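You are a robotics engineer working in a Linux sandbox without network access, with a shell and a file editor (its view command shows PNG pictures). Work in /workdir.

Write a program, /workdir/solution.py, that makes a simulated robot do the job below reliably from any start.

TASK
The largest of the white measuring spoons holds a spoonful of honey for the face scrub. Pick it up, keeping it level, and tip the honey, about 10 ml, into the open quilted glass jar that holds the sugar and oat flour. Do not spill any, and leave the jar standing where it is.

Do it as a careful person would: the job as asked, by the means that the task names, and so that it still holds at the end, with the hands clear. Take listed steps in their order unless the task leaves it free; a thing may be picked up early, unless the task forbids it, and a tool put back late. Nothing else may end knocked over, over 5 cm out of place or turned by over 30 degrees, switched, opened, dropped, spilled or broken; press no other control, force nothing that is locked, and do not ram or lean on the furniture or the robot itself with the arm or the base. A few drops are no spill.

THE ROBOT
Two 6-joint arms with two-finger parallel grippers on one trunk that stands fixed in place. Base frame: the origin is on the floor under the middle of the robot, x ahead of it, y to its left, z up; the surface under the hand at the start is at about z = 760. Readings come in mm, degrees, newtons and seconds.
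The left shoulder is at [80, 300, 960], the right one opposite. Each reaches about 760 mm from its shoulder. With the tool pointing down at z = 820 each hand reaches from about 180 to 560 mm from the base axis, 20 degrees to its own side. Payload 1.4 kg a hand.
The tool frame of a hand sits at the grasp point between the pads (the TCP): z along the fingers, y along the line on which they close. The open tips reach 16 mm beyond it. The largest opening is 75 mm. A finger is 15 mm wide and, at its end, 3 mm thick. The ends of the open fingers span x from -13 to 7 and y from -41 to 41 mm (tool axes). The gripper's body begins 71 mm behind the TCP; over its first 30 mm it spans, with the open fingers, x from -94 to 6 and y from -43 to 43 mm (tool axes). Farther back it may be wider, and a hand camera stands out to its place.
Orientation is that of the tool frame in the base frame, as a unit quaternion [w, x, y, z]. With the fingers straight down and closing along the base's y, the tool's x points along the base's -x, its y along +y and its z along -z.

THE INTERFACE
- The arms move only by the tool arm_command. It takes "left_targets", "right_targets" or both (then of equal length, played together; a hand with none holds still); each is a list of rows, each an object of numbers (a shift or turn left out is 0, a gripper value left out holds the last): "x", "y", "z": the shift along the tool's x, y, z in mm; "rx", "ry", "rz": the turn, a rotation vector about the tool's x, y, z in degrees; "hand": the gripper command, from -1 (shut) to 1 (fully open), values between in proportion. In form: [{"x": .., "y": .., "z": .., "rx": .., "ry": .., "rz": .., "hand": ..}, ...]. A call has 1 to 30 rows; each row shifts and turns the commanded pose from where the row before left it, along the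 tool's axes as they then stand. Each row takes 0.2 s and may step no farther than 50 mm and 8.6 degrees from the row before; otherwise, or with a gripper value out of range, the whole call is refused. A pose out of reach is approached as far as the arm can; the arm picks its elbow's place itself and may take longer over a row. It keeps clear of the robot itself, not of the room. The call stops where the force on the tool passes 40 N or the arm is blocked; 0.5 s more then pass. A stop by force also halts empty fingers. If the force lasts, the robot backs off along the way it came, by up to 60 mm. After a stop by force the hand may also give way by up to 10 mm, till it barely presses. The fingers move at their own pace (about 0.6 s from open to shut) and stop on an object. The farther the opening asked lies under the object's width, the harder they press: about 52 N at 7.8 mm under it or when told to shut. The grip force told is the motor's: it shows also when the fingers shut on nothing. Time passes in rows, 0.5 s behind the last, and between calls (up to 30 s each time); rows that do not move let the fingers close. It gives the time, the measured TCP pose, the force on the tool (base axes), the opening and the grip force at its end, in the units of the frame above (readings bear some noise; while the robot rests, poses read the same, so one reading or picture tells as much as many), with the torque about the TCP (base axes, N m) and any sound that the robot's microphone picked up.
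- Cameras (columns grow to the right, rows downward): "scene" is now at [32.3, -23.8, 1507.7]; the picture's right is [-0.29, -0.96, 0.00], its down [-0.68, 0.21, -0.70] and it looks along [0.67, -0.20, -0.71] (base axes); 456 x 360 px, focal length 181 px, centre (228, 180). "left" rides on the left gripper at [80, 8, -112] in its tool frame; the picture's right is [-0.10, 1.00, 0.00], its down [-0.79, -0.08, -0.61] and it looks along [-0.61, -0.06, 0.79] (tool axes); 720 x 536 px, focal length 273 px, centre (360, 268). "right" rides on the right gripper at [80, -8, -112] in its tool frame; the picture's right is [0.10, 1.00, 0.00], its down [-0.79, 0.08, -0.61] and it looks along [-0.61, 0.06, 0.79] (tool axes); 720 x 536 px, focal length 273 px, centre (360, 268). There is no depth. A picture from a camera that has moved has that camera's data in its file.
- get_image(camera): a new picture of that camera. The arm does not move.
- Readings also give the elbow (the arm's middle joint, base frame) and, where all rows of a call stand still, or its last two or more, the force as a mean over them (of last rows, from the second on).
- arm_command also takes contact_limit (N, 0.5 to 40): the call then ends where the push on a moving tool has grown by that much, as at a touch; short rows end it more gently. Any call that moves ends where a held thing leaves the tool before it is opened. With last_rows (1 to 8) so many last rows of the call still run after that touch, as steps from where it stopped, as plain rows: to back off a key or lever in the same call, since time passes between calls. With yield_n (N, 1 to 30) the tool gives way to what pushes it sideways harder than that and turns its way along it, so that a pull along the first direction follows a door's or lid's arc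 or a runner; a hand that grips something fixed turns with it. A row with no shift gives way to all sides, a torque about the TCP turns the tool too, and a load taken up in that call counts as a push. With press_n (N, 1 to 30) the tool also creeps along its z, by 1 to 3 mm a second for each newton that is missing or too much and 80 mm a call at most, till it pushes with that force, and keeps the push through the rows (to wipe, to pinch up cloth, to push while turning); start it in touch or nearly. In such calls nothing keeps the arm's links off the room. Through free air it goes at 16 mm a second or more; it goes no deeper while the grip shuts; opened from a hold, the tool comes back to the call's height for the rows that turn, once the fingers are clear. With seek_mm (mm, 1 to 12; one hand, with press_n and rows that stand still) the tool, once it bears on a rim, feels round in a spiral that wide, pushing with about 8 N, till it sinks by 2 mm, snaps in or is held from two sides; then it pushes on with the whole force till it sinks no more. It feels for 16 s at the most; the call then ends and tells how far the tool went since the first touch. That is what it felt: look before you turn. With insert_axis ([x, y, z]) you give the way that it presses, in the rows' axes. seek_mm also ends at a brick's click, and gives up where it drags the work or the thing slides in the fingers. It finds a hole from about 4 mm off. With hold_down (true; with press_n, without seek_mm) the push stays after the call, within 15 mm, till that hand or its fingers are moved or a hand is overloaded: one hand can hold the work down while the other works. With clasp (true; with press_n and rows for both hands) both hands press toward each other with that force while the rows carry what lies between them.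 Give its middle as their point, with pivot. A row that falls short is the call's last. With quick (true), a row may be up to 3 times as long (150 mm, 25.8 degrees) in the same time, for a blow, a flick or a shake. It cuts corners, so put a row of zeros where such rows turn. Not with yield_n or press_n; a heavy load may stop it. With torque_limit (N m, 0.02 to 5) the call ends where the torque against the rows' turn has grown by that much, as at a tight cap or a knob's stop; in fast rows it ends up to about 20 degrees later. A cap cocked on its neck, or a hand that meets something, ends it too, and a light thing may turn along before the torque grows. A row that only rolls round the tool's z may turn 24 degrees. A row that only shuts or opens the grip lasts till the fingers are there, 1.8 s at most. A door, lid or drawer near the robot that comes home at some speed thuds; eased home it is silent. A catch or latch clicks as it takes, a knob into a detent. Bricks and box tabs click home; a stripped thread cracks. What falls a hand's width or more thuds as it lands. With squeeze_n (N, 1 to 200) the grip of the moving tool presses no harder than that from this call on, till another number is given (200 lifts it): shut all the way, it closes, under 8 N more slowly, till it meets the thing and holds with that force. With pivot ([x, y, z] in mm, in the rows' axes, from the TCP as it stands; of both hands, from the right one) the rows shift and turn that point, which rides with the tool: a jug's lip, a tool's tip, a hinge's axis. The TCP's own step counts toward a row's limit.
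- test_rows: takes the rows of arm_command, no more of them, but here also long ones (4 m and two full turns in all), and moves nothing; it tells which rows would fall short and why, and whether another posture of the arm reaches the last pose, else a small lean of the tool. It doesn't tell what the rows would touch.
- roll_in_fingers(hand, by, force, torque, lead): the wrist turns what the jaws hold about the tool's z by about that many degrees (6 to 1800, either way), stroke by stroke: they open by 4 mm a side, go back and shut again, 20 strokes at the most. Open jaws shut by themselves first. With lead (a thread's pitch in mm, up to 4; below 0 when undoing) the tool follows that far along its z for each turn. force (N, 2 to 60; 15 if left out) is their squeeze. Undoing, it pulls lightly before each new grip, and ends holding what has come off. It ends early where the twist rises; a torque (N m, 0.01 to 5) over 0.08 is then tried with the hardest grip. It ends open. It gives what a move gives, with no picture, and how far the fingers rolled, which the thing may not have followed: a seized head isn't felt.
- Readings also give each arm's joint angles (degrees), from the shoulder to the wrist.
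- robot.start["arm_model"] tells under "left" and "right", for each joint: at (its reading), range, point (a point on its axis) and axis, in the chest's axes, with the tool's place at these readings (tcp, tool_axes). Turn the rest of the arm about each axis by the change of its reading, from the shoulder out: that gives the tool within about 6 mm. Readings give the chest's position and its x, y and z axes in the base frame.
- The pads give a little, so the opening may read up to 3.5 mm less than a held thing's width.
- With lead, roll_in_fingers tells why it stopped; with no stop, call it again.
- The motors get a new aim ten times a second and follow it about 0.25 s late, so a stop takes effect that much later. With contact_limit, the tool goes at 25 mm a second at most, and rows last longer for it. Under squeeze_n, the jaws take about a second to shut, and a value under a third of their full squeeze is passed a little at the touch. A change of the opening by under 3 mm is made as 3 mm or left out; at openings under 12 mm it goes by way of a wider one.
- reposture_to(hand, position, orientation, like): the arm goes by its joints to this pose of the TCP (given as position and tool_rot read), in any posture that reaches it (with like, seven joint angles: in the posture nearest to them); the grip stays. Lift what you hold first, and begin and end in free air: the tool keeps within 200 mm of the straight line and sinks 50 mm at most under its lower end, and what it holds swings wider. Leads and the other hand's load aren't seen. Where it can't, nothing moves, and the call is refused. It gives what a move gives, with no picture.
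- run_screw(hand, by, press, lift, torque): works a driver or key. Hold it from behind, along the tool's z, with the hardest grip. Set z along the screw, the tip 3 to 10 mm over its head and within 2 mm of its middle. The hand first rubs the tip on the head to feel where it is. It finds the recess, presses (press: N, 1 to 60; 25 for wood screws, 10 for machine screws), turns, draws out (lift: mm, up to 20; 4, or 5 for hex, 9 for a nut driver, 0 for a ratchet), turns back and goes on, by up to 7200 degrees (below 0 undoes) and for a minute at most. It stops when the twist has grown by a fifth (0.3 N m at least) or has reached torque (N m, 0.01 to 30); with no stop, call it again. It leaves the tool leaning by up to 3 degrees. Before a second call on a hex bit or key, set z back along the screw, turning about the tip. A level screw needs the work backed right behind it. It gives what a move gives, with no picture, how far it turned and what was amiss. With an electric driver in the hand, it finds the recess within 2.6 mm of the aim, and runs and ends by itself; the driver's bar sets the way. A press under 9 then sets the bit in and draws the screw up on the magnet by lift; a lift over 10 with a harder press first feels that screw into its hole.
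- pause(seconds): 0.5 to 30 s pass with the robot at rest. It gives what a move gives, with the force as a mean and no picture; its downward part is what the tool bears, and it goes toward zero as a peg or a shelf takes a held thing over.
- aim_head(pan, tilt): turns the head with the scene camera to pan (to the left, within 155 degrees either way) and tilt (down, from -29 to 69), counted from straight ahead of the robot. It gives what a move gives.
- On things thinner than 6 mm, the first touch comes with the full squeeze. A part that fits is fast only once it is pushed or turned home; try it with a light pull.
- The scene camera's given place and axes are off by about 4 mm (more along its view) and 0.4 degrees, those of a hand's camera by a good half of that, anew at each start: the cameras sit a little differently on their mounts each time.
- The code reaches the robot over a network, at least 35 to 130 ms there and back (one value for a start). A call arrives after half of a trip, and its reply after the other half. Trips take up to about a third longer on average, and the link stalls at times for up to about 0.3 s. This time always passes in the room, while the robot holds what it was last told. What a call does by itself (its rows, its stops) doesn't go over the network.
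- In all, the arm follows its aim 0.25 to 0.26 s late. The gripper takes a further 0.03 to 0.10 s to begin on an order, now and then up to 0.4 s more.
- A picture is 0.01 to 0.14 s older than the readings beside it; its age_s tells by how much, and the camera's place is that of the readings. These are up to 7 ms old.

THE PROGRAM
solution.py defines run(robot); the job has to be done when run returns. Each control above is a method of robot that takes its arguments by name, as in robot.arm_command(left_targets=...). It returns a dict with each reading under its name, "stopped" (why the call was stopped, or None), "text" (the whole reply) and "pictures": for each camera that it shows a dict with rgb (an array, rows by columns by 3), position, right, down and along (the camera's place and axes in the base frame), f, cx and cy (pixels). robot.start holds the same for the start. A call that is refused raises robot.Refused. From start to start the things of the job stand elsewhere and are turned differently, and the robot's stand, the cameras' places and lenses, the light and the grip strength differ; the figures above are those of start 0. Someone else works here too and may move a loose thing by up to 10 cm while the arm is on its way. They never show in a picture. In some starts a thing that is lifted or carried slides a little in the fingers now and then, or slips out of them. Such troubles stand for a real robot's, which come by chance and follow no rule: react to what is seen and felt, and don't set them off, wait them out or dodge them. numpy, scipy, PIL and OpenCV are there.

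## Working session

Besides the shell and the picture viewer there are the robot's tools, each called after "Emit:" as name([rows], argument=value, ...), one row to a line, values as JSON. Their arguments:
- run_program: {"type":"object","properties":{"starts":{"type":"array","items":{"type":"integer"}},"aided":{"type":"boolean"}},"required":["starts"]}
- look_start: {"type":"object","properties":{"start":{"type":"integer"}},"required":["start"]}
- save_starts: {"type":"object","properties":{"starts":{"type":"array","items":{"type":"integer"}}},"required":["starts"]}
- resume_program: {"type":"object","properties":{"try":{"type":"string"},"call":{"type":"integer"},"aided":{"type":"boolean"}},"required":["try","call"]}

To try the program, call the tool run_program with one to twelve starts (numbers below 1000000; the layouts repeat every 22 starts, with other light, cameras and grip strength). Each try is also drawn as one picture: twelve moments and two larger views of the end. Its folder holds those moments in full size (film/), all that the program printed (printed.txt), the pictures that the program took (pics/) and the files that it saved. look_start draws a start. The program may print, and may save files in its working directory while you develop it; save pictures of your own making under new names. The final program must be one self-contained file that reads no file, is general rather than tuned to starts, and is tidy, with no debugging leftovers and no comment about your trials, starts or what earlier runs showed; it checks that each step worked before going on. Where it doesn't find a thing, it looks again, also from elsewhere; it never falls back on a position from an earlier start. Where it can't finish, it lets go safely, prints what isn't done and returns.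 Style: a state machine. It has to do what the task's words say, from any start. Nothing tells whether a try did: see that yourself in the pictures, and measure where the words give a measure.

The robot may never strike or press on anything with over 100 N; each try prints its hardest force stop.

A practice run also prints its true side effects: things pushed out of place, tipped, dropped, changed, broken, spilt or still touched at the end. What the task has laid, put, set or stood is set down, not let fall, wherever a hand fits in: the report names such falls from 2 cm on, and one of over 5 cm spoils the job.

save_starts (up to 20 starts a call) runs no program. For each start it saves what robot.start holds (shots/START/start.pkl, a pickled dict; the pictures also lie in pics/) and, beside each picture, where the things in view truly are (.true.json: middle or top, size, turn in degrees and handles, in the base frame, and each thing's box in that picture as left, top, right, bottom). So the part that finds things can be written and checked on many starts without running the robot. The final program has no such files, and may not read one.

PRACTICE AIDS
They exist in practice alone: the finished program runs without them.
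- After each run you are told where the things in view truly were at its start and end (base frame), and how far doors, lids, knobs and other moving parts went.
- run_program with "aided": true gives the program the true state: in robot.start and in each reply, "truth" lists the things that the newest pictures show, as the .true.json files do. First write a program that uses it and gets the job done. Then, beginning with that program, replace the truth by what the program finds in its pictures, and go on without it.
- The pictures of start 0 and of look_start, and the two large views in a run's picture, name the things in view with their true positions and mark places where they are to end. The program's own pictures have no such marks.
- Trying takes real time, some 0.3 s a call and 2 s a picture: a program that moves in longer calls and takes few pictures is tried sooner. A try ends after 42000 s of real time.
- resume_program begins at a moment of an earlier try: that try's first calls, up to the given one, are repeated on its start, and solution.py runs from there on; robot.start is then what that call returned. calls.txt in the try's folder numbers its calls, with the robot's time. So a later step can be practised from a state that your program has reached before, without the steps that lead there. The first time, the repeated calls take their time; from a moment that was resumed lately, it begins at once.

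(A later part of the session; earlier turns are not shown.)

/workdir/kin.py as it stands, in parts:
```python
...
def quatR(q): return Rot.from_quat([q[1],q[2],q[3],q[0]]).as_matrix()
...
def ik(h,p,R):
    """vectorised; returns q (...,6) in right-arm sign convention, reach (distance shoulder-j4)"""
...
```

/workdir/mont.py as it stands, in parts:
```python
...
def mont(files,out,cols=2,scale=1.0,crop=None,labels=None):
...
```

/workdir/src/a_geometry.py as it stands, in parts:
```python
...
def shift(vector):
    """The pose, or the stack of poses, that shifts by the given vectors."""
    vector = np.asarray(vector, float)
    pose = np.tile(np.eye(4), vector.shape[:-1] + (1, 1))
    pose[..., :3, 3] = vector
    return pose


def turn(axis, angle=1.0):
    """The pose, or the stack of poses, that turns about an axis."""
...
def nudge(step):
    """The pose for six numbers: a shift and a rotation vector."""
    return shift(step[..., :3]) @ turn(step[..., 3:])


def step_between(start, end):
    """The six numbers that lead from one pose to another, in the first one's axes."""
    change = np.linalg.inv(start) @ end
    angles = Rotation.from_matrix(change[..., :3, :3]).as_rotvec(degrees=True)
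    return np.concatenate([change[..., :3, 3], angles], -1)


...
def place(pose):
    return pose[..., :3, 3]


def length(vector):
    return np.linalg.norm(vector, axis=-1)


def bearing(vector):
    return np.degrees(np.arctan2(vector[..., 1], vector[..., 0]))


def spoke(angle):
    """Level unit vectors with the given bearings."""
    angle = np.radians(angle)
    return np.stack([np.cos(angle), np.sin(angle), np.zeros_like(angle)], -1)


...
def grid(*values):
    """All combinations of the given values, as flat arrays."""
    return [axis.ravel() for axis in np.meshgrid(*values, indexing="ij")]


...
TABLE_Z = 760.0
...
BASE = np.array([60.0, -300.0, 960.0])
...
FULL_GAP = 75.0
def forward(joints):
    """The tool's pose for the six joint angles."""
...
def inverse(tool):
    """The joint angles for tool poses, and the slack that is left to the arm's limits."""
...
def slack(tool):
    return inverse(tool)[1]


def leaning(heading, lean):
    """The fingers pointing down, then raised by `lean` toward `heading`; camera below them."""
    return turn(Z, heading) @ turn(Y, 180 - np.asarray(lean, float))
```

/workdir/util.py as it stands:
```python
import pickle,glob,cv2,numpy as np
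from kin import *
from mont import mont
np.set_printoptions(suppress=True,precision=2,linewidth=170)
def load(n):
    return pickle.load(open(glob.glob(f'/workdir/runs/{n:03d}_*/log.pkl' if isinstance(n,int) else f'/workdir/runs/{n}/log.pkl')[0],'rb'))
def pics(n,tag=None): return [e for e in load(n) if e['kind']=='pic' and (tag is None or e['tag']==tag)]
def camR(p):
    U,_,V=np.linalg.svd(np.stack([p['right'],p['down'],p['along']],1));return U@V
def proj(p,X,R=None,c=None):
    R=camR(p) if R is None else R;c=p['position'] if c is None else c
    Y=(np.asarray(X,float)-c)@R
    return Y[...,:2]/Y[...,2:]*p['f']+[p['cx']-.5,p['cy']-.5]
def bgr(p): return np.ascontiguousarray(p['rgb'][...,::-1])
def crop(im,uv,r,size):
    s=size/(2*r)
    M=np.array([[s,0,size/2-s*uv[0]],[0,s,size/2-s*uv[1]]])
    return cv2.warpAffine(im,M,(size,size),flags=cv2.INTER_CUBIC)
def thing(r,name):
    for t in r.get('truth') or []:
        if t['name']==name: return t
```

```bash
cd /workdir && cat kin.py && cat exp.py && cat pourmap.py && cat mont.py && ls runs && ls runs/007_start1 | head -30
```

```text
import numpy as np
from scipy.spatial.transform import Rotation as Rot
UP=np.array([0.,0,1])
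DOWN=np.diag([-1.,1,-1])
def quatR(q): return Rot.from_quat([q[1],q[2],q[3],q[0]]).as_matrix()
def turn(axis,deg): return Rot.from_rotvec(np.asarray(axis,float)*np.radians(deg)).as_matrix()
def Rz(a): return turn([0,0,1],a)
def Ry(a): return turn([0,1,0],a)
def Rx(a): return turn([1,0,0],a)
SIDE={'left':1.,'right':-1.}
L1,L2,BEND=264.,np.hypot(245,60),np.degrees(np.arctan2(60,245))
def ik(h,p,R):
    """vectorised; returns q (...,6) in right-arm sign convention, reach (distance shoulder-j4)"""
    x,z=R[...,:,0],R[...,:,2]
    W=p-166.3*z-44*x-np.array([60,300*SIDE[h],960])
    a=np.arctan2(W[...,1],W[...,0])
    er=np.stack([np.cos(a),np.sin(a),0*a],-1);et=np.stack([-np.sin(a),np.cos(a),0*a],-1)
    zr,zt=(z*er).sum(-1),(z*et).sum(-1)
    pit=np.arctan2(zr,z[...,2])%(2*np.pi)
    r=np.hypot(W[...,0],W[...,1])-20-74*np.sin(pit);hh=W[...,2]-74*np.cos(pit)
    D=np.hypot(r,hh)
    e=np.arccos(np.clip((D*D-L1*L1-L2*L2)/(2*L1*L2),-1,1))
    q2=np.arctan2(r,hh)-np.arctan2(L2*np.sin(e),L1+L2*np.cos(e))
    q3=e+np.radians(BEND)
    q4=pit-q2-q3
    q5=np.pi/2-np.arcsin(np.clip(zt,-1,1))
    x0=er*np.cos(pit)[...,None]-UP*np.sin(pit)[...,None]
    q6=np.arctan2((x*np.cross(z,x0)).sum(-1),(x*x0).sum(-1))
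    return np.degrees(np.stack([a,q2,q3,q4,q5,q6],-1)),D
def fk(h,q):
    R=Rz(q[0]);p=np.array([60,300*SIDE[h],960])+R@[20,0,0]
    R=R@Ry(q[1]);p=p+R@[0,0,264]
    R=R@Ry(q[2]-90);p=p+R@[245,0,60]
    R=R@Ry(q[3]-90);p=p+R@[0,0,-74]
    R=R@Rx(90-q[4])@Rz(-q[5]);p=p+R@[-44,0,-166.3]
    return p,R@DOWN
def joints(h,r):
    q=np.delete(np.array(r[h+'_joint angles']),2)
    if h=='left': q=q*[-1,1,1,1,-1,-1]+[0,0,0,0,180,0]
    return q
def run(robot):
    log=[];A=Arm(robot,'right',log)
    S='large measuring spoon';J='quilted glass jar'
    sp=thing(robot.start,S);jar=thing(robot.start,J)
    c=np.array(sp['centre']);j=np.array(jar['centre'])
    rng=np.random.default_rng(int(robot.start['pictures']['scene']['f']*10))
    seen={t['name']:t for t in robot.start['truth']}
    def pic(tag):
        for t in A.pic(tag)['truth']:
            o=seen.get(t['name'])
            if o and t['name']!='lid' and o['centre']!=t['centre']: print('MOVED',tag,A.r['time_s'],t['name'],o['centre'],o.get('yaw'),t['centre'],t.get('yaw'),'tcp',A.pose()[0])
            seen[t['name']]=t
    pic('start')
    A.swing([400,-280,950],Ry(-10)@DOWN,say=False)
    V=[]
    while len(V)<20:
        tgt=c+(j-c)*rng.uniform(0,1)
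        p,R=view_pose('right',tgt,rng.uniform(-70,110),rng.uniform(-10,55),rng.uniform(230,400),rng.uniform(-5,25),rng.uniform(-35,35))
        q,D=ik('right',p,R)
        if okq(q,D) and p[2]>920 and (p+R@CAM['right'])[2]>950 and p[1]<80 and (p+R@CAM['right'])[1]<120: V.append((q[5],p,R))
    for _,p,R in sorted(V,key=lambda v:v[0]):
        A.swing(p,R,say=False);pic('view')
    B=c+Rz(sp['yaw'])@[43,0,0];d=B-[60,-300,769];a=np.degrees(np.arctan2(d[1],d[0]));r=np.linalg.norm(d)
    g=B-d/r*max(0,r-630);R=Rz(a)@Ry(-42)@DOWN
    A.swing(g+[0,0,135],R,say=False);pic('hover')
    lat=abs((Rz(-a)@(j-g))[1])
    if lat>115:
        A.line(g+[0,0,60],say=False);pic('low');A.line(g+[0,0,40],say=False);pic('low');A.line(g+[0,0,135],say=False)
    d=j-[60,-300,811];a=np.degrees(np.arctan2(d[1],d[0]));r=np.linalg.norm(d)
    A.swing(j-d/r*50+[0,0,95],Rz(a)@Ry(-42)@DOWN,say=False);pic('jar')
    pickle.dump(log,open('log.pkl','wb'))
from util import *
import sys
def margin(q,D): return np.minimum.reduce([(516-D)/2,88-np.abs(q[...,3]),80-np.abs(q[...,4]-90),118-np.abs(q[...,5])])
psis=np.arange(-180,180,2.5)
Z=np.array([Rz(a) for a in psis])[:,None]
for T in (105,):
 ts=np.linspace(0,T,11)
 for al in (0,180):
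  for th in (0,15,25,35,40,45):
    Rr=Rz(al)@Ry(-th)@DOWN;pr=np.array([-52,0,1.])-6*Rz(al)[:,0]
    o=[]
    for rad in (350,420,480,540,580,620,660,700,740):
        best=(-999,0,0,0)
        for phi in range(-120,121,10):
            d=Rz(phi)[:,0];Q=np.array([turn(np.cross(UP,d),t) for t in ts])
            p=Q@(pr-22*d)+np.outer(np.interp(ts,[0,60],[38,18]),UP)+np.outer(np.interp(ts,[0,90],[10,0]),d)
            P=(Z@p[...,None])[...,0]+[60+rad,-300,861];R=Z@Q@Rr
            M=margin(*ik('right',P,R))
            for sl in range(-4,5):
                m=M[(np.arange(144)[:,None]+sl*np.arange(11))%144,np.arange(11)].min(1);k=m.argmax()
                best=max(best,(int(m[k]),int(psis[k]),phi,sl))
        o.append('%3d %4d %4d %2d'%best)
    print('%3d %2d'%(al,th),'|'.join(o))
import sys,cv2,numpy as np
def mont(files,out,cols=2,scale=1.0,crop=None,labels=None):
    ims=[]
    for i,f in enumerate(files):
        im=cv2.imread(f) if isinstance(f,str) else f
        if crop: im=im[crop[1]:crop[3],crop[0]:crop[2]]
        im=cv2.resize(im,None,fx=scale,fy=scale,interpolation=cv2.INTER_CUBIC if scale>1 else cv2.INTER_AREA)
        lab=labels[i] if labels else (f[-32:] if isinstance(f,str) else str(i))
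        cv2.putText(im,lab,(4,14),0,0.45,(0,0,255),1)
        ims.append(im)
    h=max(i.shape[0] for i in ims);w=max(i.shape[1] for i in ims)
    rows=(len(ims)+cols-1)//cols
    M=np.zeros((rows*h,cols*w,3),np.uint8)
    for k,i in enumerate(ims): M[k//cols*h:k//cols*h+i.shape[0],k%cols*w:k%cols*w+i.shape[1]]=i
    cv2.imwrite(out,M)
003_start0
004_start0
005_start22
006_start44
007_start1
007_start13
007_start2
007_start21
007_start4
007_start9
calls.txt
film
film.png
log.pkl
pics
printed.txt
solution.py
```

```bash
cd /workdir && python3 -c "
from util import *
P=pics('007_start4')
mont([bgr(e['pic']) for e in P[:12]],'v/a.png',3,0.8,[e['tag'] for e in P[:12]])
for t in P[5]['truth']: print(t)
"; cat errfit.py; cat t1.py
```

```text
from util import *
def frames(q):
    out=[];p=np.array([60,-300,960.]);out.append((p,UP))
    R=Rz(q[0]);p=p+R@[20,0,0];out.append((p,R[:,1]))
    R=R@Ry(q[1]);p=p+R@[0,0,264];out.append((p,R[:,1]))
    R=R@Ry(q[2]-90);p=p+R@[245,0,60];out.append((p,R[:,1]))
    R=R@Ry(q[3]-90);p=p+R@[0,0,-74];out.append((p,-R[:,0]))
    R=R@Rx(90-q[4]);out.append((p,-R[:,2]))
    return out
def cols(v,X):
    F=frames(v['q']);tw=lambda p,a:np.r_[np.radians(np.cross(a,X-p)),a]
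    J=np.array([tw(*f) for f in F])
    com=[(F[1][0]+F[2][0])/2,(F[2][0]+F[3][0])/2,(F[3][0]+F[4][0])/2,v['tcp']+v['Rt']@[-40,0,-110]];m=[1.5,1,.8,1.]
    tau=np.array([sum(m[k]*9.8e-3*np.cross(com[k]-F[j][0],-UP)@F[j][1] for k in range(4) if k>=min(j-1,3)) for j in range(6)])
    q=np.radians(v['q']-[20,30,80,50,90,0])
    T=lambda R:np.hstack([R.T,np.zeros((3,3))])
    return dict(off=J,mount=np.vstack([T(v['Rt'])*2,[tw(v['c0'],a)*.2 for a in v['Rt'].T]]),
      gauge=np.vstack([T(np.eye(3)),[tw(np.array([550,-150,765]),a)*.3 for a in np.eye(3)]]),
      sag=J*tau[:,None]*.15,back=J*np.tanh(tau/.05)[:,None]*.3,gain=J*q[:,None],
      base=np.vstack([T(np.eye(3))*4,[tw(F[0][0],a) for a in np.eye(3)]]),
      tool=np.vstack([T(v['Rt'])*4,[tw(v['tcp'],a)*2 for a in v['Rt'].T]]),
      dir=J*v['dir'][:,None]*.3,curv=J*(q**2)[:,None]*.5)
runs=['4']+['007_start%d'%s for s in (1,2,4,9,13,21)]
D={}
for n in runs:
    V=pickle.load(open(f'v/true{n}.pkl','rb'))
    for i,v in enumerate(V): v['dir']=np.sign(v['q']-V[max(i-1,0)]['q'])
    V=[v for v in V if v['n']>20];ys=[];cs=[]
    for v in V:
        X=v['c0']+v['R0']@[0,-20,280];E=v['R']@v['R0'].T
        ys.append(np.r_[v['c']+E@(X-v['c0'])-X,np.degrees(Rot.from_matrix(E).as_rotvec())]);cs.append(cols(v,X))
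    D[n]=(np.array(ys),cs)
W=np.array([1,1,1,5,5,5.])
for keys in (['off'],['off','sag'],['off','back'],['off','dir'],['off','gain'],['off','base'],['off','tool'],['off','gain','curv'],['off','tool','dir'],['off','tool','sag'],['off','tool','gain'],['off','tool','back'],['off','tool','base'],['off','tool','gain','dir','sag','back','base','curv']):
    o=[]
    for n in runs:
        y,cs=D[n];A=np.vstack([(np.vstack([c[k] for k in keys+['mount','gauge']])*W).T for c in cs]);b=(y*W).ravel()
        x=np.linalg.solve(A.T@A+np.eye(A.shape[1])*.3,A.T@b);r=((b-A@x).reshape(-1,6)/W)
        o.append('%.1f/%.2f'%(r[:,:3].std(),r[:,3:].std()))
        if keys==['off','tool','gain']: print('   ',x[:6],x[6:9]*4,x[9:12]*2,x[12:18])
    print(keys,*o)
from util import pickle,cv2,np,camR,mont,pics,bgr,crop
from sol import *
Ms=[];tips=[];ims=[]
for s in range(22):
    d=pickle.load(open(f'shots/{s}/start.pkl','rb'));p=d['pictures']['right'];m=d['arm_model']['right']
    C=shift(p['position']);C[:3,:3]=camR(p)
    T=shift(d['right_position']);q=d['right_tool_rot'];T[:3,:3]=Rotation.from_quat(np.roll(q,-1)).as_matrix()
    assert abs(forward(inverse(T)[0])-T).max()<1e-6
    Ms.append(step_between(T,C))
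    g=p['rgb'][...,1].astype(np.float32);o=[]
    for u,v in ((287,227),(434,241)):
        w=cv2.resize(g[v-25:v+25,u-20:u+20],None,fx=4,fy=4,interpolation=cv2.INTER_LINEAR)
        th=(np.percentile(w,5)+np.percentile(w,60))/2
        n,l=cv2.connectedComponents((w<th).astype(np.uint8));k=np.bincount(l[-1][l[-1]>0]).argmax()
        vv,uu=np.nonzero(l==k);top=vv<vv.min()+12
        o+=[u-20+(uu[top].mean()+.5)/4-.5,v-25+(vv.min())/4-.5]
    tips.append(o)
Ms=np.array(Ms);print(Ms.mean(0),Ms.std(0));tips=np.array(tips);print(tips.mean(0),tips.std(0),(tips[:,2]-tips[:,0]).std())
M=nudge(Ms.mean(0))
def back(u,v,ax,val):
    d=M[:3,:3]@[(u-359.5)/272.7,(v-267.5)/272.7,1];return M[:3,3]+d*(val-M[ax,3])/d[ax]
t=tips.mean(0);print(back(t[0],t[1],2,16),back(t[2],t[3],2,16))
k=np.abs(tips-t).sum(1).argmin();print(k,tips[k]-t)
p=pickle.load(open(f'shots/{k}/start.pkl','rb'))['pictures']['right']
F=[np.array([[4,0,16],[-5,0,16],[4,3,16],[-5,3,16],[6,0,-12],[-30,0,-12],[5,9,-12],[-20,9,-12]]),np.array([[6,0,-12],[-30,0,-12],[5,9,-12],[-20,9,-12],[7,0,-72],[-70,0,-62],[7,23,-58],[7,24,-72],[-30,24,-62]])]
def draw(p,gap):
    im=cv2.resize((255*(bgr(p)/255)**.6).astype(np.uint8),None,fx=2,fy=2)
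    for sg in (1,-1):
        for f in F:
            Yc=apply(np.linalg.inv(M),(f+[0,gap/2,0])*[1,sg,1]);uv=(Yc[:,:2]/Yc[:,2:]*272.7+[360,268])*2
            cv2.polylines(im,[cv2.convexHull(uv.round().astype(np.int32))],True,(0,0,255))
    return im[400:1072,240:1160]
mont([draw(p,75),draw(pics(6,'grip2')[0]['pic'],19.8)],'v/a.png',2,scale=.8)Traceback (most recent call last):
  File "<string>", line 4, in <module>
    mont([bgr(e['pic']) for e in P[:12]],'v/a.png',3,0.8,[e['tag'] for e in P[:12]])
    ~~~~^^^^^^^^^^^^^^^^^^^^^^^^^^^^^^^^^^^^^^^^^^^^^^^^^^^^^^^^^^^^^^^^^^^^^^^^^^^^
  File "/workdir/mont.py", line 6, in mont
    if crop: im=im[crop[1]:crop[3],crop[0]:crop[2]]
                ~~^^^^^^^^^^^^^^^^^^^^^^^^^^^^^^^^^
TypeError: slice indices must be integers or None or have an __index__ method
```

View /workdir/v/a.png

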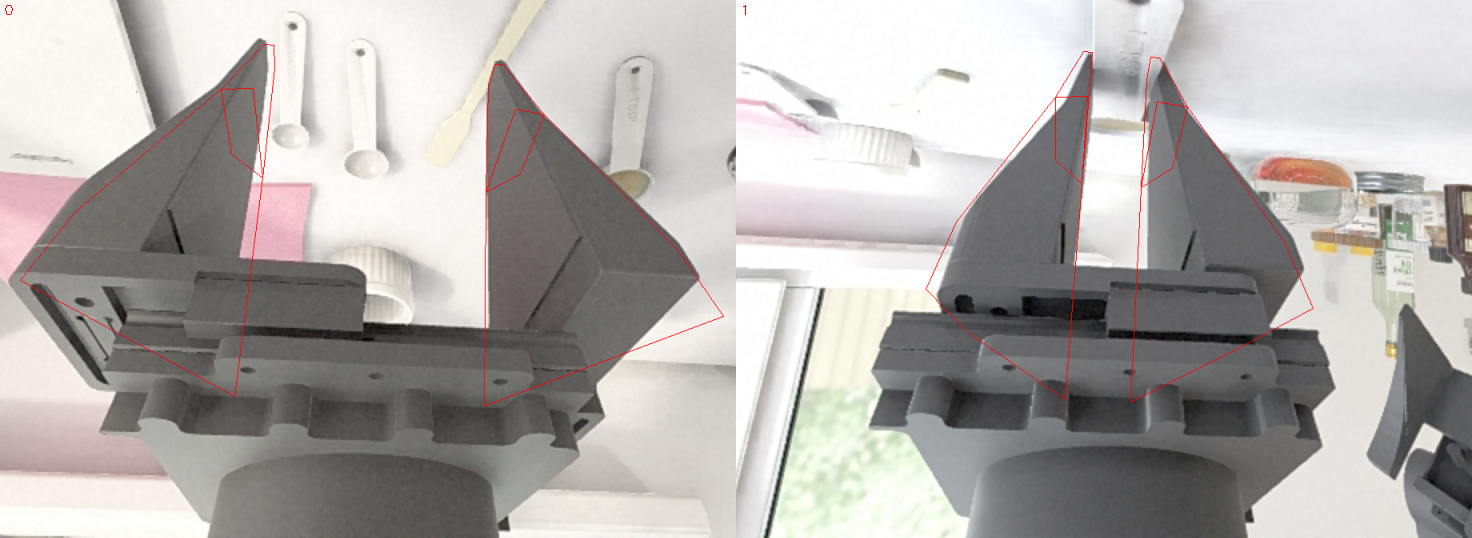

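View /workdir/start0/pics/000_scene.png

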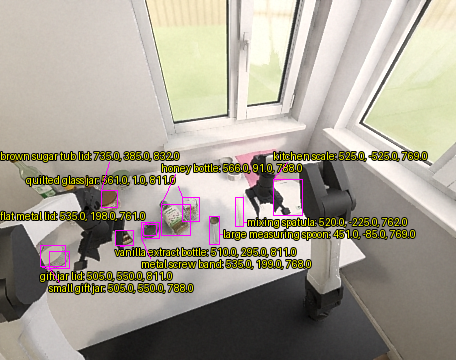

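```bash
cd /workdir && python3 -c "
from util import *
P=pics('007_start4')
mont([bgr(e['pic']) for e in P[:18:2]],'v/a.png',3,0.8,labels=[e['tag'] for e in P[:18:2]])
for t in P[5]['truth']: print(t)
"
```

```text
{'name': 'large measuring spoon', 'centre': [690.0, -70.0, 769.0], 'size': [134.0, 46.0, 18.0], 'yaw': 126.0, 'tilt': 0, 'foot_top_z': [760.0, 778.0]}
{'name': 'quilted glass jar', 'centre': [513.0, -85.0, 811.0], 'size': [66.0, 66.0, 101.0], 'yaw': 168.0, 'tilt': 0, 'foot_top_z': [760.0, 861.0]}
{'name': 'vanilla cap', 'centre': [510.0, 345.0, 858.0], 'size': [24.0, 24.0, 15.0], 'yaw': -78.0, 'tilt': 0, 'foot_top_z': [850.0, 865.0]}
{'name': 'vanilla extract bottle', 'centre': [510.0, 345.0, 811.0], 'size': [46.0, 25.0, 102.0], 'yaw': -78.0, 'tilt': 0, 'foot_top_z': [760.0, 862.0]}
{'name': 'metal screw band', 'centre': [535.0, 249.0, 768.0], 'size': [73.0, 73.0, 16.0], 'yaw': -60.0, 'tilt': 0, 'foot_top_z': [760.0, 776.0]}
{'name': 'flat metal lid', 'centre': [535.0, 248.0, 761.0], 'size': [68.0, 68.0, 2.0], 'yaw': -76.0, 'tilt': 0, 'foot_top_z': [760.0, 762.0]}
{'name': 'lid', 'centre': [585.0, 415.0, 834.0], 'size': [24.0, 24.0, 18.0], 'yaw': -80.0, 'tilt': 0, 'foot_top_z': [825.0, 843.0]}
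{'name': 'lavender oil bottle', 'centre': [585.0, 415.0, 800.0], 'size': [32.0, 32.0, 80.0], 'yaw': -80.0, 'tilt': 0, 'foot_top_z': [760.0, 840.0]}
{'name': 'honey bottle', 'centre': [566.0, 141.0, 788.0], 'size': [76.0, 56.0, 178.0], 'yaw': -66.0, 'tilt': 90, 'foot_top_z': [760.0, 816.0]}
{'name': 'lid', 'centre': [550.0, 485.0, 834.0], 'size': [24.0, 24.0, 18.0], 'yaw': -105.0, 'tilt': 0, 'foot_top_z': [825.0, 843.0]}
{'name': 'tea tree oil bottle', 'centre': [550.0, 485.0, 800.0], 'size': [32.0, 32.0, 80.0], 'yaw': -105.0, 'tilt': 0, 'foot_top_z': [760.0, 840.0]}
{'name': 'mixing spatula', 'centre': [520.0, -175.0, 762.0], 'size': [175.0, 21.0, 5.0], 'yaw': -12.0, 'tilt': 0, 'foot_top_z': [760.0, 765.0]}
{'name': 'honey cap', 'centre': [643.0, 175.0, 788.0], 'size': [39.0, 39.0, 23.0], 'yaw': -66.0, 'tilt': 90, 'foot_top_z': [768.0, 807.0]}
{'name': 'honey flip lid', 'centre': [655.0, 180.0, 789.0], 'handles': [[655.0, 181.0, 809.0]], 'moves': 'turns', 'axis': [-0.41, 0.91, 0.0], 'pivot': [650.0, 178.0, 767.0], 'now': 0.0, 'shut_open': [0.0, 165.0]}
{'name': 'medium measuring spoon', 'centre': [559.0, -250.0, 766.0], 'size': [116.0, 33.0, 12.0], 'yaw': 7.0, 'tilt': 0, 'foot_top_z': [760.0, 772.0]}
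{'name': 'small measuring spoon', 'centre': [541.0, -299.0, 765.0], 'size': [106.0, 27.0, 10.0], 'yaw': -2.0, 'tilt': 0, 'foot_top_z': [760.0, 770.0]}
```

View /workdir/v/a.png

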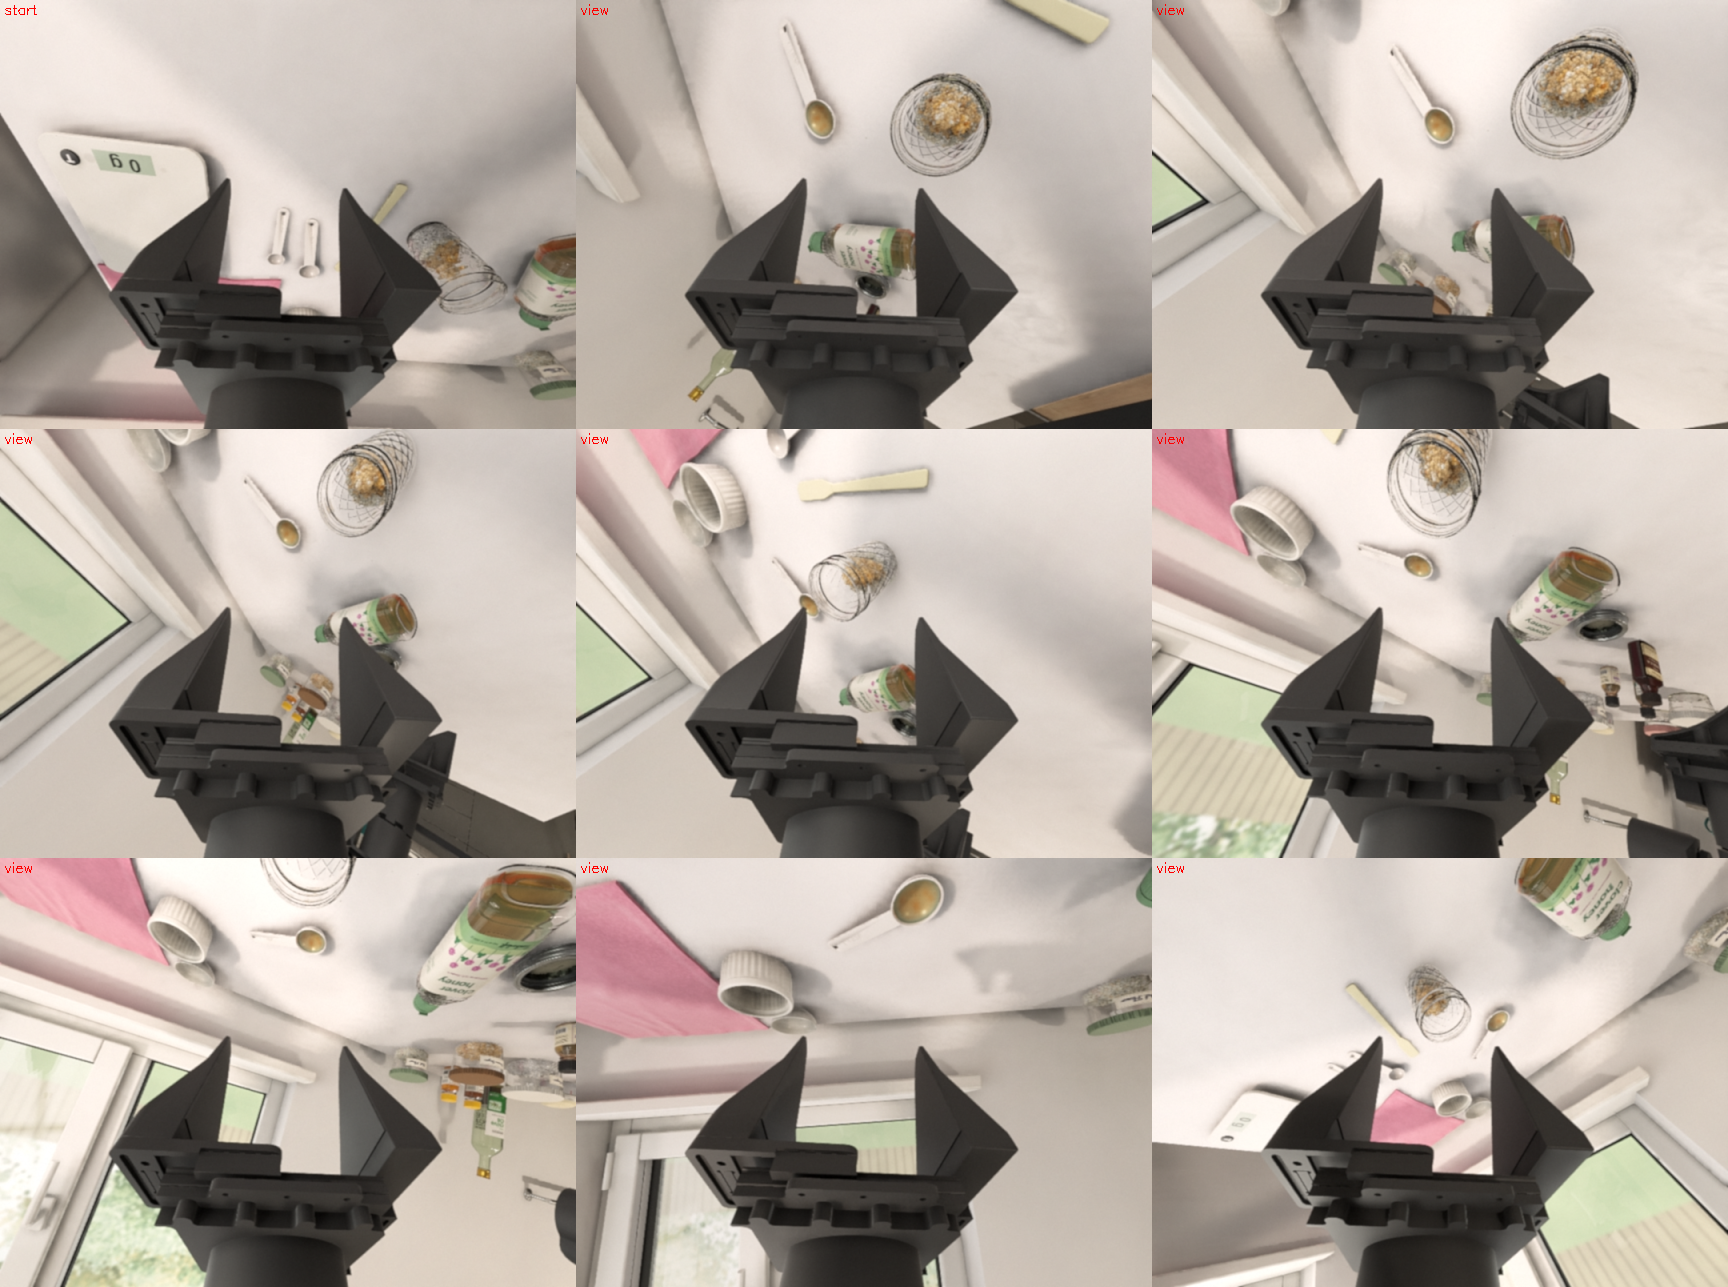

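```bash
cd /workdir && python3 -c "
from util import *
for s in (1,2,4,9,13,21):
    L=[e for e in load('007_start%d'%s) if e['kind']=='move']
    qc=np.array([ik('right',*e['cmd'])[0] for e in L]);qm=np.array([ik('right',np.array(e['r']['right_position']),quatR(e['r']['right_tool_rot']))[0] for e in L])
    d=np.diff(qm,axis=0);lag=(qc-qm)[1:]
    print(s,' '.join('%5.2f/%5.2f(%.2f)'%(np.median(lag[d[:,j]>2,j]),np.median(lag[d[:,j]<-2,j]),lag[d[:,j]>2,j].std()) for j in range(6)))
e=pics('007_start1')[3];print({k:v for k,v in e['pic'].items() if k!='rgb'});np.set_printoptions(precision=8);print(e['pic']['right'],e['pic']['position']);print({k:v for k,v in e['r'].items() if k not in('truth',)})
"
```

```text
1  0.14/-0.11(0.05)  0.70/-0.61(0.15)  0.42/-0.57(0.32)  0.34/-0.46(0.26)  0.50/-0.42(0.12)  0.31/-0.35(0.18)
2  0.28/-0.24(0.17)  0.91/-0.62(0.46)  0.43/-1.10(0.59)  0.86/-0.23(0.60)  0.46/-0.42(0.15)  0.29/-0.19(0.21)
4 -0.10/-0.23(0.22)  0.57/-1.15(0.57)  0.96/-0.53(0.55)  0.51/-0.65(0.58)  0.34/-0.62(0.09)  0.20/-0.53(0.17)
9  0.18/-0.17(0.13)  0.87/-0.69(0.30)  0.37/-0.72(0.42)  0.41/-0.30(0.41)  0.41/-0.36(0.13)  0.19/-0.48(0.18)
13  0.09/-0.15(0.12)  0.79/-0.58(0.19)  0.32/-0.82(0.41)  0.64/-0.26(0.28)  0.23/-0.27(0.15)  0.22/-0.31(0.17)
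21  0.19/-0.16(0.10)  0.68/-0.65(0.18)  0.46/-0.63(0.27)  0.51/-0.46(0.25)  0.37/-0.31(0.21)  0.20/-0.42(0.14)
{'position': array([ 520.2, -251.6, 1028.5]), 'right': array([-0.95,  0.04, -0.31]), 'down': array([-0.24,  0.55,  0.8 ]), 'along': array([ 0.2 ,  0.83, -0.52]), 'f': 272.7, 'cx': 360.0, 'cy': 268.0, 'age_s': 0.031}
[-0.9502  0.0354 -0.3097] [ 520.2 -251.6 1028.5]
{'stopped': None, 'text': "time_s: 6.7\nleft_position: [397.0, 301.8, 885.5]\nleft_tool_rot: [0.0, 0.002, 1.0, 0.003]\nleft_wrist_force: [-0.1, 0.0, 0.1]\nleft_moment: [-0.01, 0.02, -0.02]\nleft_finger_gap: 74.9\nleft_gripper_force: 0.2\nleft_joint angles: [-0.1, 26.7, 0.0, 93.2, 60.1, 90.3, -0.3]\nleft_elbow: [199.0, 299.9, 1196.0]\nright_position: [548.4, -138.6, 953.4]\nright_tool_rot: [0.227, -0.661, 0.716, 0.016]\nright_wrist_force: [-8.6, -1.8, -3.5]\nright_moment: [0.05, -0.02, 0.03]\nright_finger_gap: 74.9\nright_gripper_force: 0.1\nright_joint angles: [18.8, 37.9, 0.0, 61.9, 56.5, 78.1, -64.1]\nright_elbow: [231.8, -241.0, 1168.0]\nright joints allow a turn about the tool's z of: [190.0, -50.0]\nchest position: [0.1, -0.0, 959.8]\nchest axes: [[1.0, 0.0, 0.0], [0.0, 1.0, 0.0], [0.0, 0.0, 1.0]]\nhead pan, tilt: [-28.5, 52.5]", 'time_s': 6.7, 'left_position': [397.0, 301.8, 885.5], 'left_tool_rot': [0.0, 0.002, 1.0, 0.003], 'left_wrist_force': [-0.1, 0.0, 0.1], 'left_moment': [-0.01, 0.02, -0.02], 'left_finger_gap': 74.9, 'left_gripper_force': 0.2, 'left_joint angles': [-0.1, 26.7, 0.0, 93.2, 60.1, 90.3, -0.3], 'left_elbow': [199.0, 299.9, 1196.0], 'right_position': [548.4, -138.6, 953.4], 'right_tool_rot': [0.227, -0.661, 0.716, 0.016], 'right_wrist_force': [-8.6, -1.8, -3.5], 'right_moment': [0.05, -0.02, 0.03], 'right_finger_gap': 74.9, 'right_gripper_force': 0.1, 'right_joint angles': [18.8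, 37.9, 0.0, 61.9, 56.5, 78.1, -64.1], 'right_elbow': [231.8, -241.0, 1168.0], "right joints allow a turn about the tool's z of": [190.0, -50.0], 'chest position': [0.1, -0.0, 959.8], 'chest axes': [[1.0, 0.0, 0.0], [0.0, 1.0, 0.0], [0.0, 0.0, 1.0]], 'head pan, tilt': [-28.5, 52.5], 'pictures': {}}
```

```bash
cd /workdir && cat > src/b_arm.py <<'EOF'
# --------------------------------------------------------------------------
# Moving the arm
# --------------------------------------------------------------------------
FRICTION = np.array([0.15, 0.5, 0.4, 0.25, 0.3, 0.2])   # how far each joint trails its aim
ROWS_PER_CALL = 30


class Blocked(Exception):
    """A move was cut short."""


def eased(count):
    """`count` shares of a way, with a soft start and a soft end."""
    return (1 - np.cos(np.linspace(0, np.pi, count + 1)[1:])) / 2


def rows_for(distance, angle, pace):
    """How many eased rows a way takes at `pace` mm a row at the most."""
    return int(np.pi / 2 * max(distance / pace, angle / min(pace / 2, 5.5))) + 2


def straight(start, end, pace):
    """Poses on the straight way from one pose to another."""
    step = step_between(start, end)
    shares = eased(rows_for(length(step[:3]), length(step[3:]), pace))
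    return start @ nudge(shares[:, None] * step)


class Arm:
    """The right arm, in terms of its own readings."""

    def __init__(self, robot):
        self.robot = robot
        self._read(robot.start)
        self.aim = self.joints

    def _read(self, reply):
        quaternion = np.roll(reply["right_tool_rot"], -1)
        attitude = turn(Rotation.from_quat(quaternion).as_rotvec(degrees=True))
        self.joints = inverse(shift(reply["right_position"]) @ attitude)[0]
        self.gap = reply["right_finger_gap"]

    def _play(self, rows, **limits):
        reply = self.robot.arm_command(right_targets=rows, **limits)
        self._read(reply)
        if reply["stopped"] or "out of reach" in reply["text"]:
            self.aim = self.joints
            raise Blocked(reply["stopped"] or "out of reach")

    def follow(self, path):
        """Take the joints through the given readings, aiming ahead by their friction."""
        for first in range(0, len(path), ROWS_PER_CALL):
            lead = np.clip(self.aim - self.joints, -3 * FRICTION, 3 * FRICTION)
            last, rows = self.joints, []
            for joints in path[first:first + ROWS_PER_CALL]:
                lead = np.clip(lead + 5 * (joints - last),
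                               np.minimum(lead, -FRICTION), np.maximum(lead, FRICTION))
                step = step_between(forward(self.aim), forward(joints + lead))
                rows.append(dict(zip(("x", "y", "z", "rx", "ry", "rz"), step.tolist())))
                last, self.aim = joints, joints + lead
            self._play(rows)

    def wait(self, seconds):
        self._play([{"x": 0.0}] * round(5 * seconds))

    def fingers(self, gap, squeeze=200):
        """Open or close the fingers to a gap."""
        self._play([{"hand": 2 * gap / FULL_GAP - 1}] * 2, squeeze_n=squeeze)


EOF
cat > exp.py <<'EOF'
import pickle
CAMERA=np.array([80,-8,-112.])
GAZE=np.array([-0.21,0,0.98])
def viewpoint(target, heading, distance):
    swings, leans, sways = grid(np.arange(-90, 91, 10), np.arange(-10, 56, 5), np.arange(-45, 46, 5))
    attitudes = leaning(heading + swings, leans) @ turn(X, sways)
    tools = shift(target) @ attitudes @ shift(-CAMERA - distance * GAZE)
    slant = np.degrees(np.arccos(-attitudes[:, 2, :3] @ GAZE/length(GAZE)*.9999))
    cost = np.maximum(slant,15) + abs(swings) / 3 + 10*np.maximum(0,5-slack(tools)) + 10*np.maximum(0,TABLE_Z+140-tools[:,2,3])+abs(sways)*.01
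    return tools[cost.argmin()]
def run(robot):
    arm=Arm(robot);log=[]
    T={t['name']:t for t in robot.start['truth']}
    def pic(tag):
        r=robot.get_image(camera='right')
        for t in r['truth']:
            o=T.get(t['name'])
            if o and t['name']!='lid' and o['centre']!=t['centre']: print('MOVED',tag,t['name'],o['centre'],o.get('yaw'),t['centre'],t.get('yaw'))
            T[t['name']]=t
        log.append(dict(kind='pic',tag=tag,pic=r['pictures']['right'],truth=list(T.values()),joints=arm.joints,gap=arm.gap))
    def swing(tool):
        q=inverse(tool)[0];way=forward(np.linspace(arm.joints,q,11));st=step_between(way[:-1],way[1:])
        n=rows_for(10*length(st[:,:3]).max(),10*length(st[:,3:]).max(),30)
        arm.follow(arm.joints+eased(n)[:,None]*(q-arm.joints))
        e=step_between(tool,forward(arm.joints));errs.append(round(length(e[:3]),1))
    errs=[]
    pic('start')
    swing(shift([400,-290,960])@leaning(0,10))
    def rad(p): return bearing(p-BASE)
    mid=np.array([600,-90,TABLE_Z])
    swing(viewpoint(mid,rad(mid),420));pic('over')
    sp=T['large measuring spoon'];c=np.array(sp['centre']);j=np.array(T['quilted glass jar']['centre'])
    mid=(c+j)/2
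    for h in (-80,80):
        swing(viewpoint(mid,rad(mid)+h,340));pic('side')
    swing(viewpoint(j+[0,0,20],rad(j)+40,230));pic('jar')
    swing(viewpoint(c,rad(c),270));pic('spoon')
    print(*errs)
    pickle.dump(log,open('log.pkl','wb'))
EOF
cat src/a_geometry.py src/b_arm.py exp.py > solution.py; python3 -c "
from solution import *
np.set_printoptions(suppress=True,precision=0)
for m in ([600,-90,760],[500,-50,790],[660,-80,790]):
  m=np.array(m)
  for h,d in ((0,420),(-80,340),(80,340),(0,270)):
    t=viewpoint(m,bearing(m-BASE)+h,d);print(h,d,place(t),place(t@shift(CAMERA)),inverse(t))
"
```

```text
0 420 [ 472. -131. 1028.] [ 363. -182. 1096.] (array([22., 27., 60., 67., 90.,  1.]), np.float64(18.637468121038097))
-80 340 [ 556. -148.  969.] [ 480. -112. 1078.] (array([ 9., 47., 44., 71., 78., 70.]), np.float64(9.06963163558234))
80 340 [523. -71. 967.] [ 525. -135. 1089.] (array([ 35.,  51.,  38.,  78., 103., -79.]), np.float64(5.722393481703648))
0 270 [557. -98. 908.] [ 448. -149.  976.] (array([22., 50., 50., 55., 90.,  1.]), np.float64(12.895081463667083))
0 420 [ 402. -104. 1068.] [ 302. -159. 1145.] (array([28., 23., 57., 80., 88.,  8.]), np.float64(5.714760747868738))
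-80 340 [ 479. -103. 1004.] [ 406.  -72. 1117.] (array([17., 38., 51., 79., 80., 69.]), np.float64(7.063506026603548))
80 340 [424. -29. 997.] [ 424.  -93. 1119.] (array([ 47.,  38.,  54.,  79., 106., -65.]), np.float64(6.868720389792188))
0 270 [481. -51. 943.] [ 393. -111. 1031.] (array([31., 51., 39., 75., 90.,  1.]), np.float64(6.375411249116269))
0 420 [ 510. -127. 1045.] [ 395. -177. 1102.] (array([21., 34., 48., 69., 91.,  1.]), np.float64(11.10369176109731))
-80 340 [ 588. -134.  992.] [ 512.  -86. 1097.] (array([10., 48., 39., 69., 81., 83.]), np.float64(6.226596020439189))
80 340 [559. -89. 987.] [ 534. -175. 1092.] (array([ 30.,  47.,  42.,  68.,  98., -72.]), np.float64(7.53030953087179))
0 270 [593. -96. 928.] [ 474. -148.  974.] (array([21., 48., 52., 45., 91.,  1.]), np.float64(14.306121842618722))
```

```bash
cd /workdir && python3 - <<'EOF'
s=open('exp.py').read()
a=s.index("    slant =");b=s.index("    return tools[cost")
s=s[:a]+"""    wanted = 0.42 * spoke(heading) - 0.91 * Z
    miss = np.degrees(length(attitudes[:, :3, :3] @ GAZE - wanted))
    cost = miss + abs(swings) / 6 + 10*np.maximum(0,5-slack(tools)) + 10*np.maximum(0,TABLE_Z+140-tools[:,2,3])
"""+s[b:]
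s=s.replace("for h in (-80,80)","for h in (-90,90)")
open('exp.py','w').write(s)
EOF
cat src/a_geometry.py src/b_arm.py exp.py > solution.py; python3 -c "
from solution import *
np.set_printoptions(suppress=True,precision=0)
for m in ([600,-90,760],[500,-50,790],[660,-80,790]):
  m=np.array(m)
  for h,d in ((0,420),(-90,340),(90,340),(0,270)):
    t=viewpoint(m,bearing(m-BASE)+h,d);print(h,d,place(t),place(t@shift(CAMERA)),inverse(t))
"
```

```text
0 420 [ 492. -137. 1036.] [ 380. -166. 1111.] (array([18., 38., 41., 79., 86., 16.]), np.float64(7.135160742656566))
-90 340 [ 551. -100.  976.] [ 512.  -20. 1082.] (array([ 19.,  47.,  41.,  78.,  95., 107.]), np.float64(7.100099013338081))
90 340 [ 558. -140.  972.] [ 601. -221. 1074.] (array([  19.,   47.,   41.,   80.,   80., -110.]), np.float64(5.530700457554161))
0 270 [557. -98. 908.] [ 448. -149.  976.] (array([22., 50., 50., 55., 90.,  1.]), np.float64(12.895081463667083))
0 420 [ 402. -104. 1068.] [ 302. -159. 1145.] (array([28., 23., 57., 80., 88.,  8.]), np.float64(5.714760747868738))
-90 340 [ 449.  -48. 1006.] [ 398.   33. 1104.] (array([ 31.,  30.,  62.,  76., 100., 110.]), np.float64(5.899941220257588))
90 340 [ 465. -106. 1002.] [ 520. -180. 1104.] (array([  27.,   25.,   69.,   73.,   80., -111.]), np.float64(5.126261016309073))
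0 270 [481. -51. 943.] [ 393. -111. 1031.] (array([31., 51., 39., 75., 90.,  1.]), np.float64(6.375411249116269))
0 420 [ 510. -127. 1045.] [ 395. -177. 1102.] (array([21., 34., 48., 69., 91.,  1.]), np.float64(11.10369176109731))
-90 340 [574. -89. 994.] [ 519.   -9. 1092.] (array([ 21.,  43.,  48.,  66.,  99., 109.]), np.float64(7.284549530472461))
90 340 [ 589. -152.  987.] [ 615. -245. 1085.] (array([  16.,   43.,   48.,   68.,   76., -111.]), np.float64(5.232399886793644))
0 270 [577. -61. 919.] [ 560. -132. 1036.] (array([ 33.,  53.,  50.,  55., 104., -82.]), np.float64(12.518140594162503))
```

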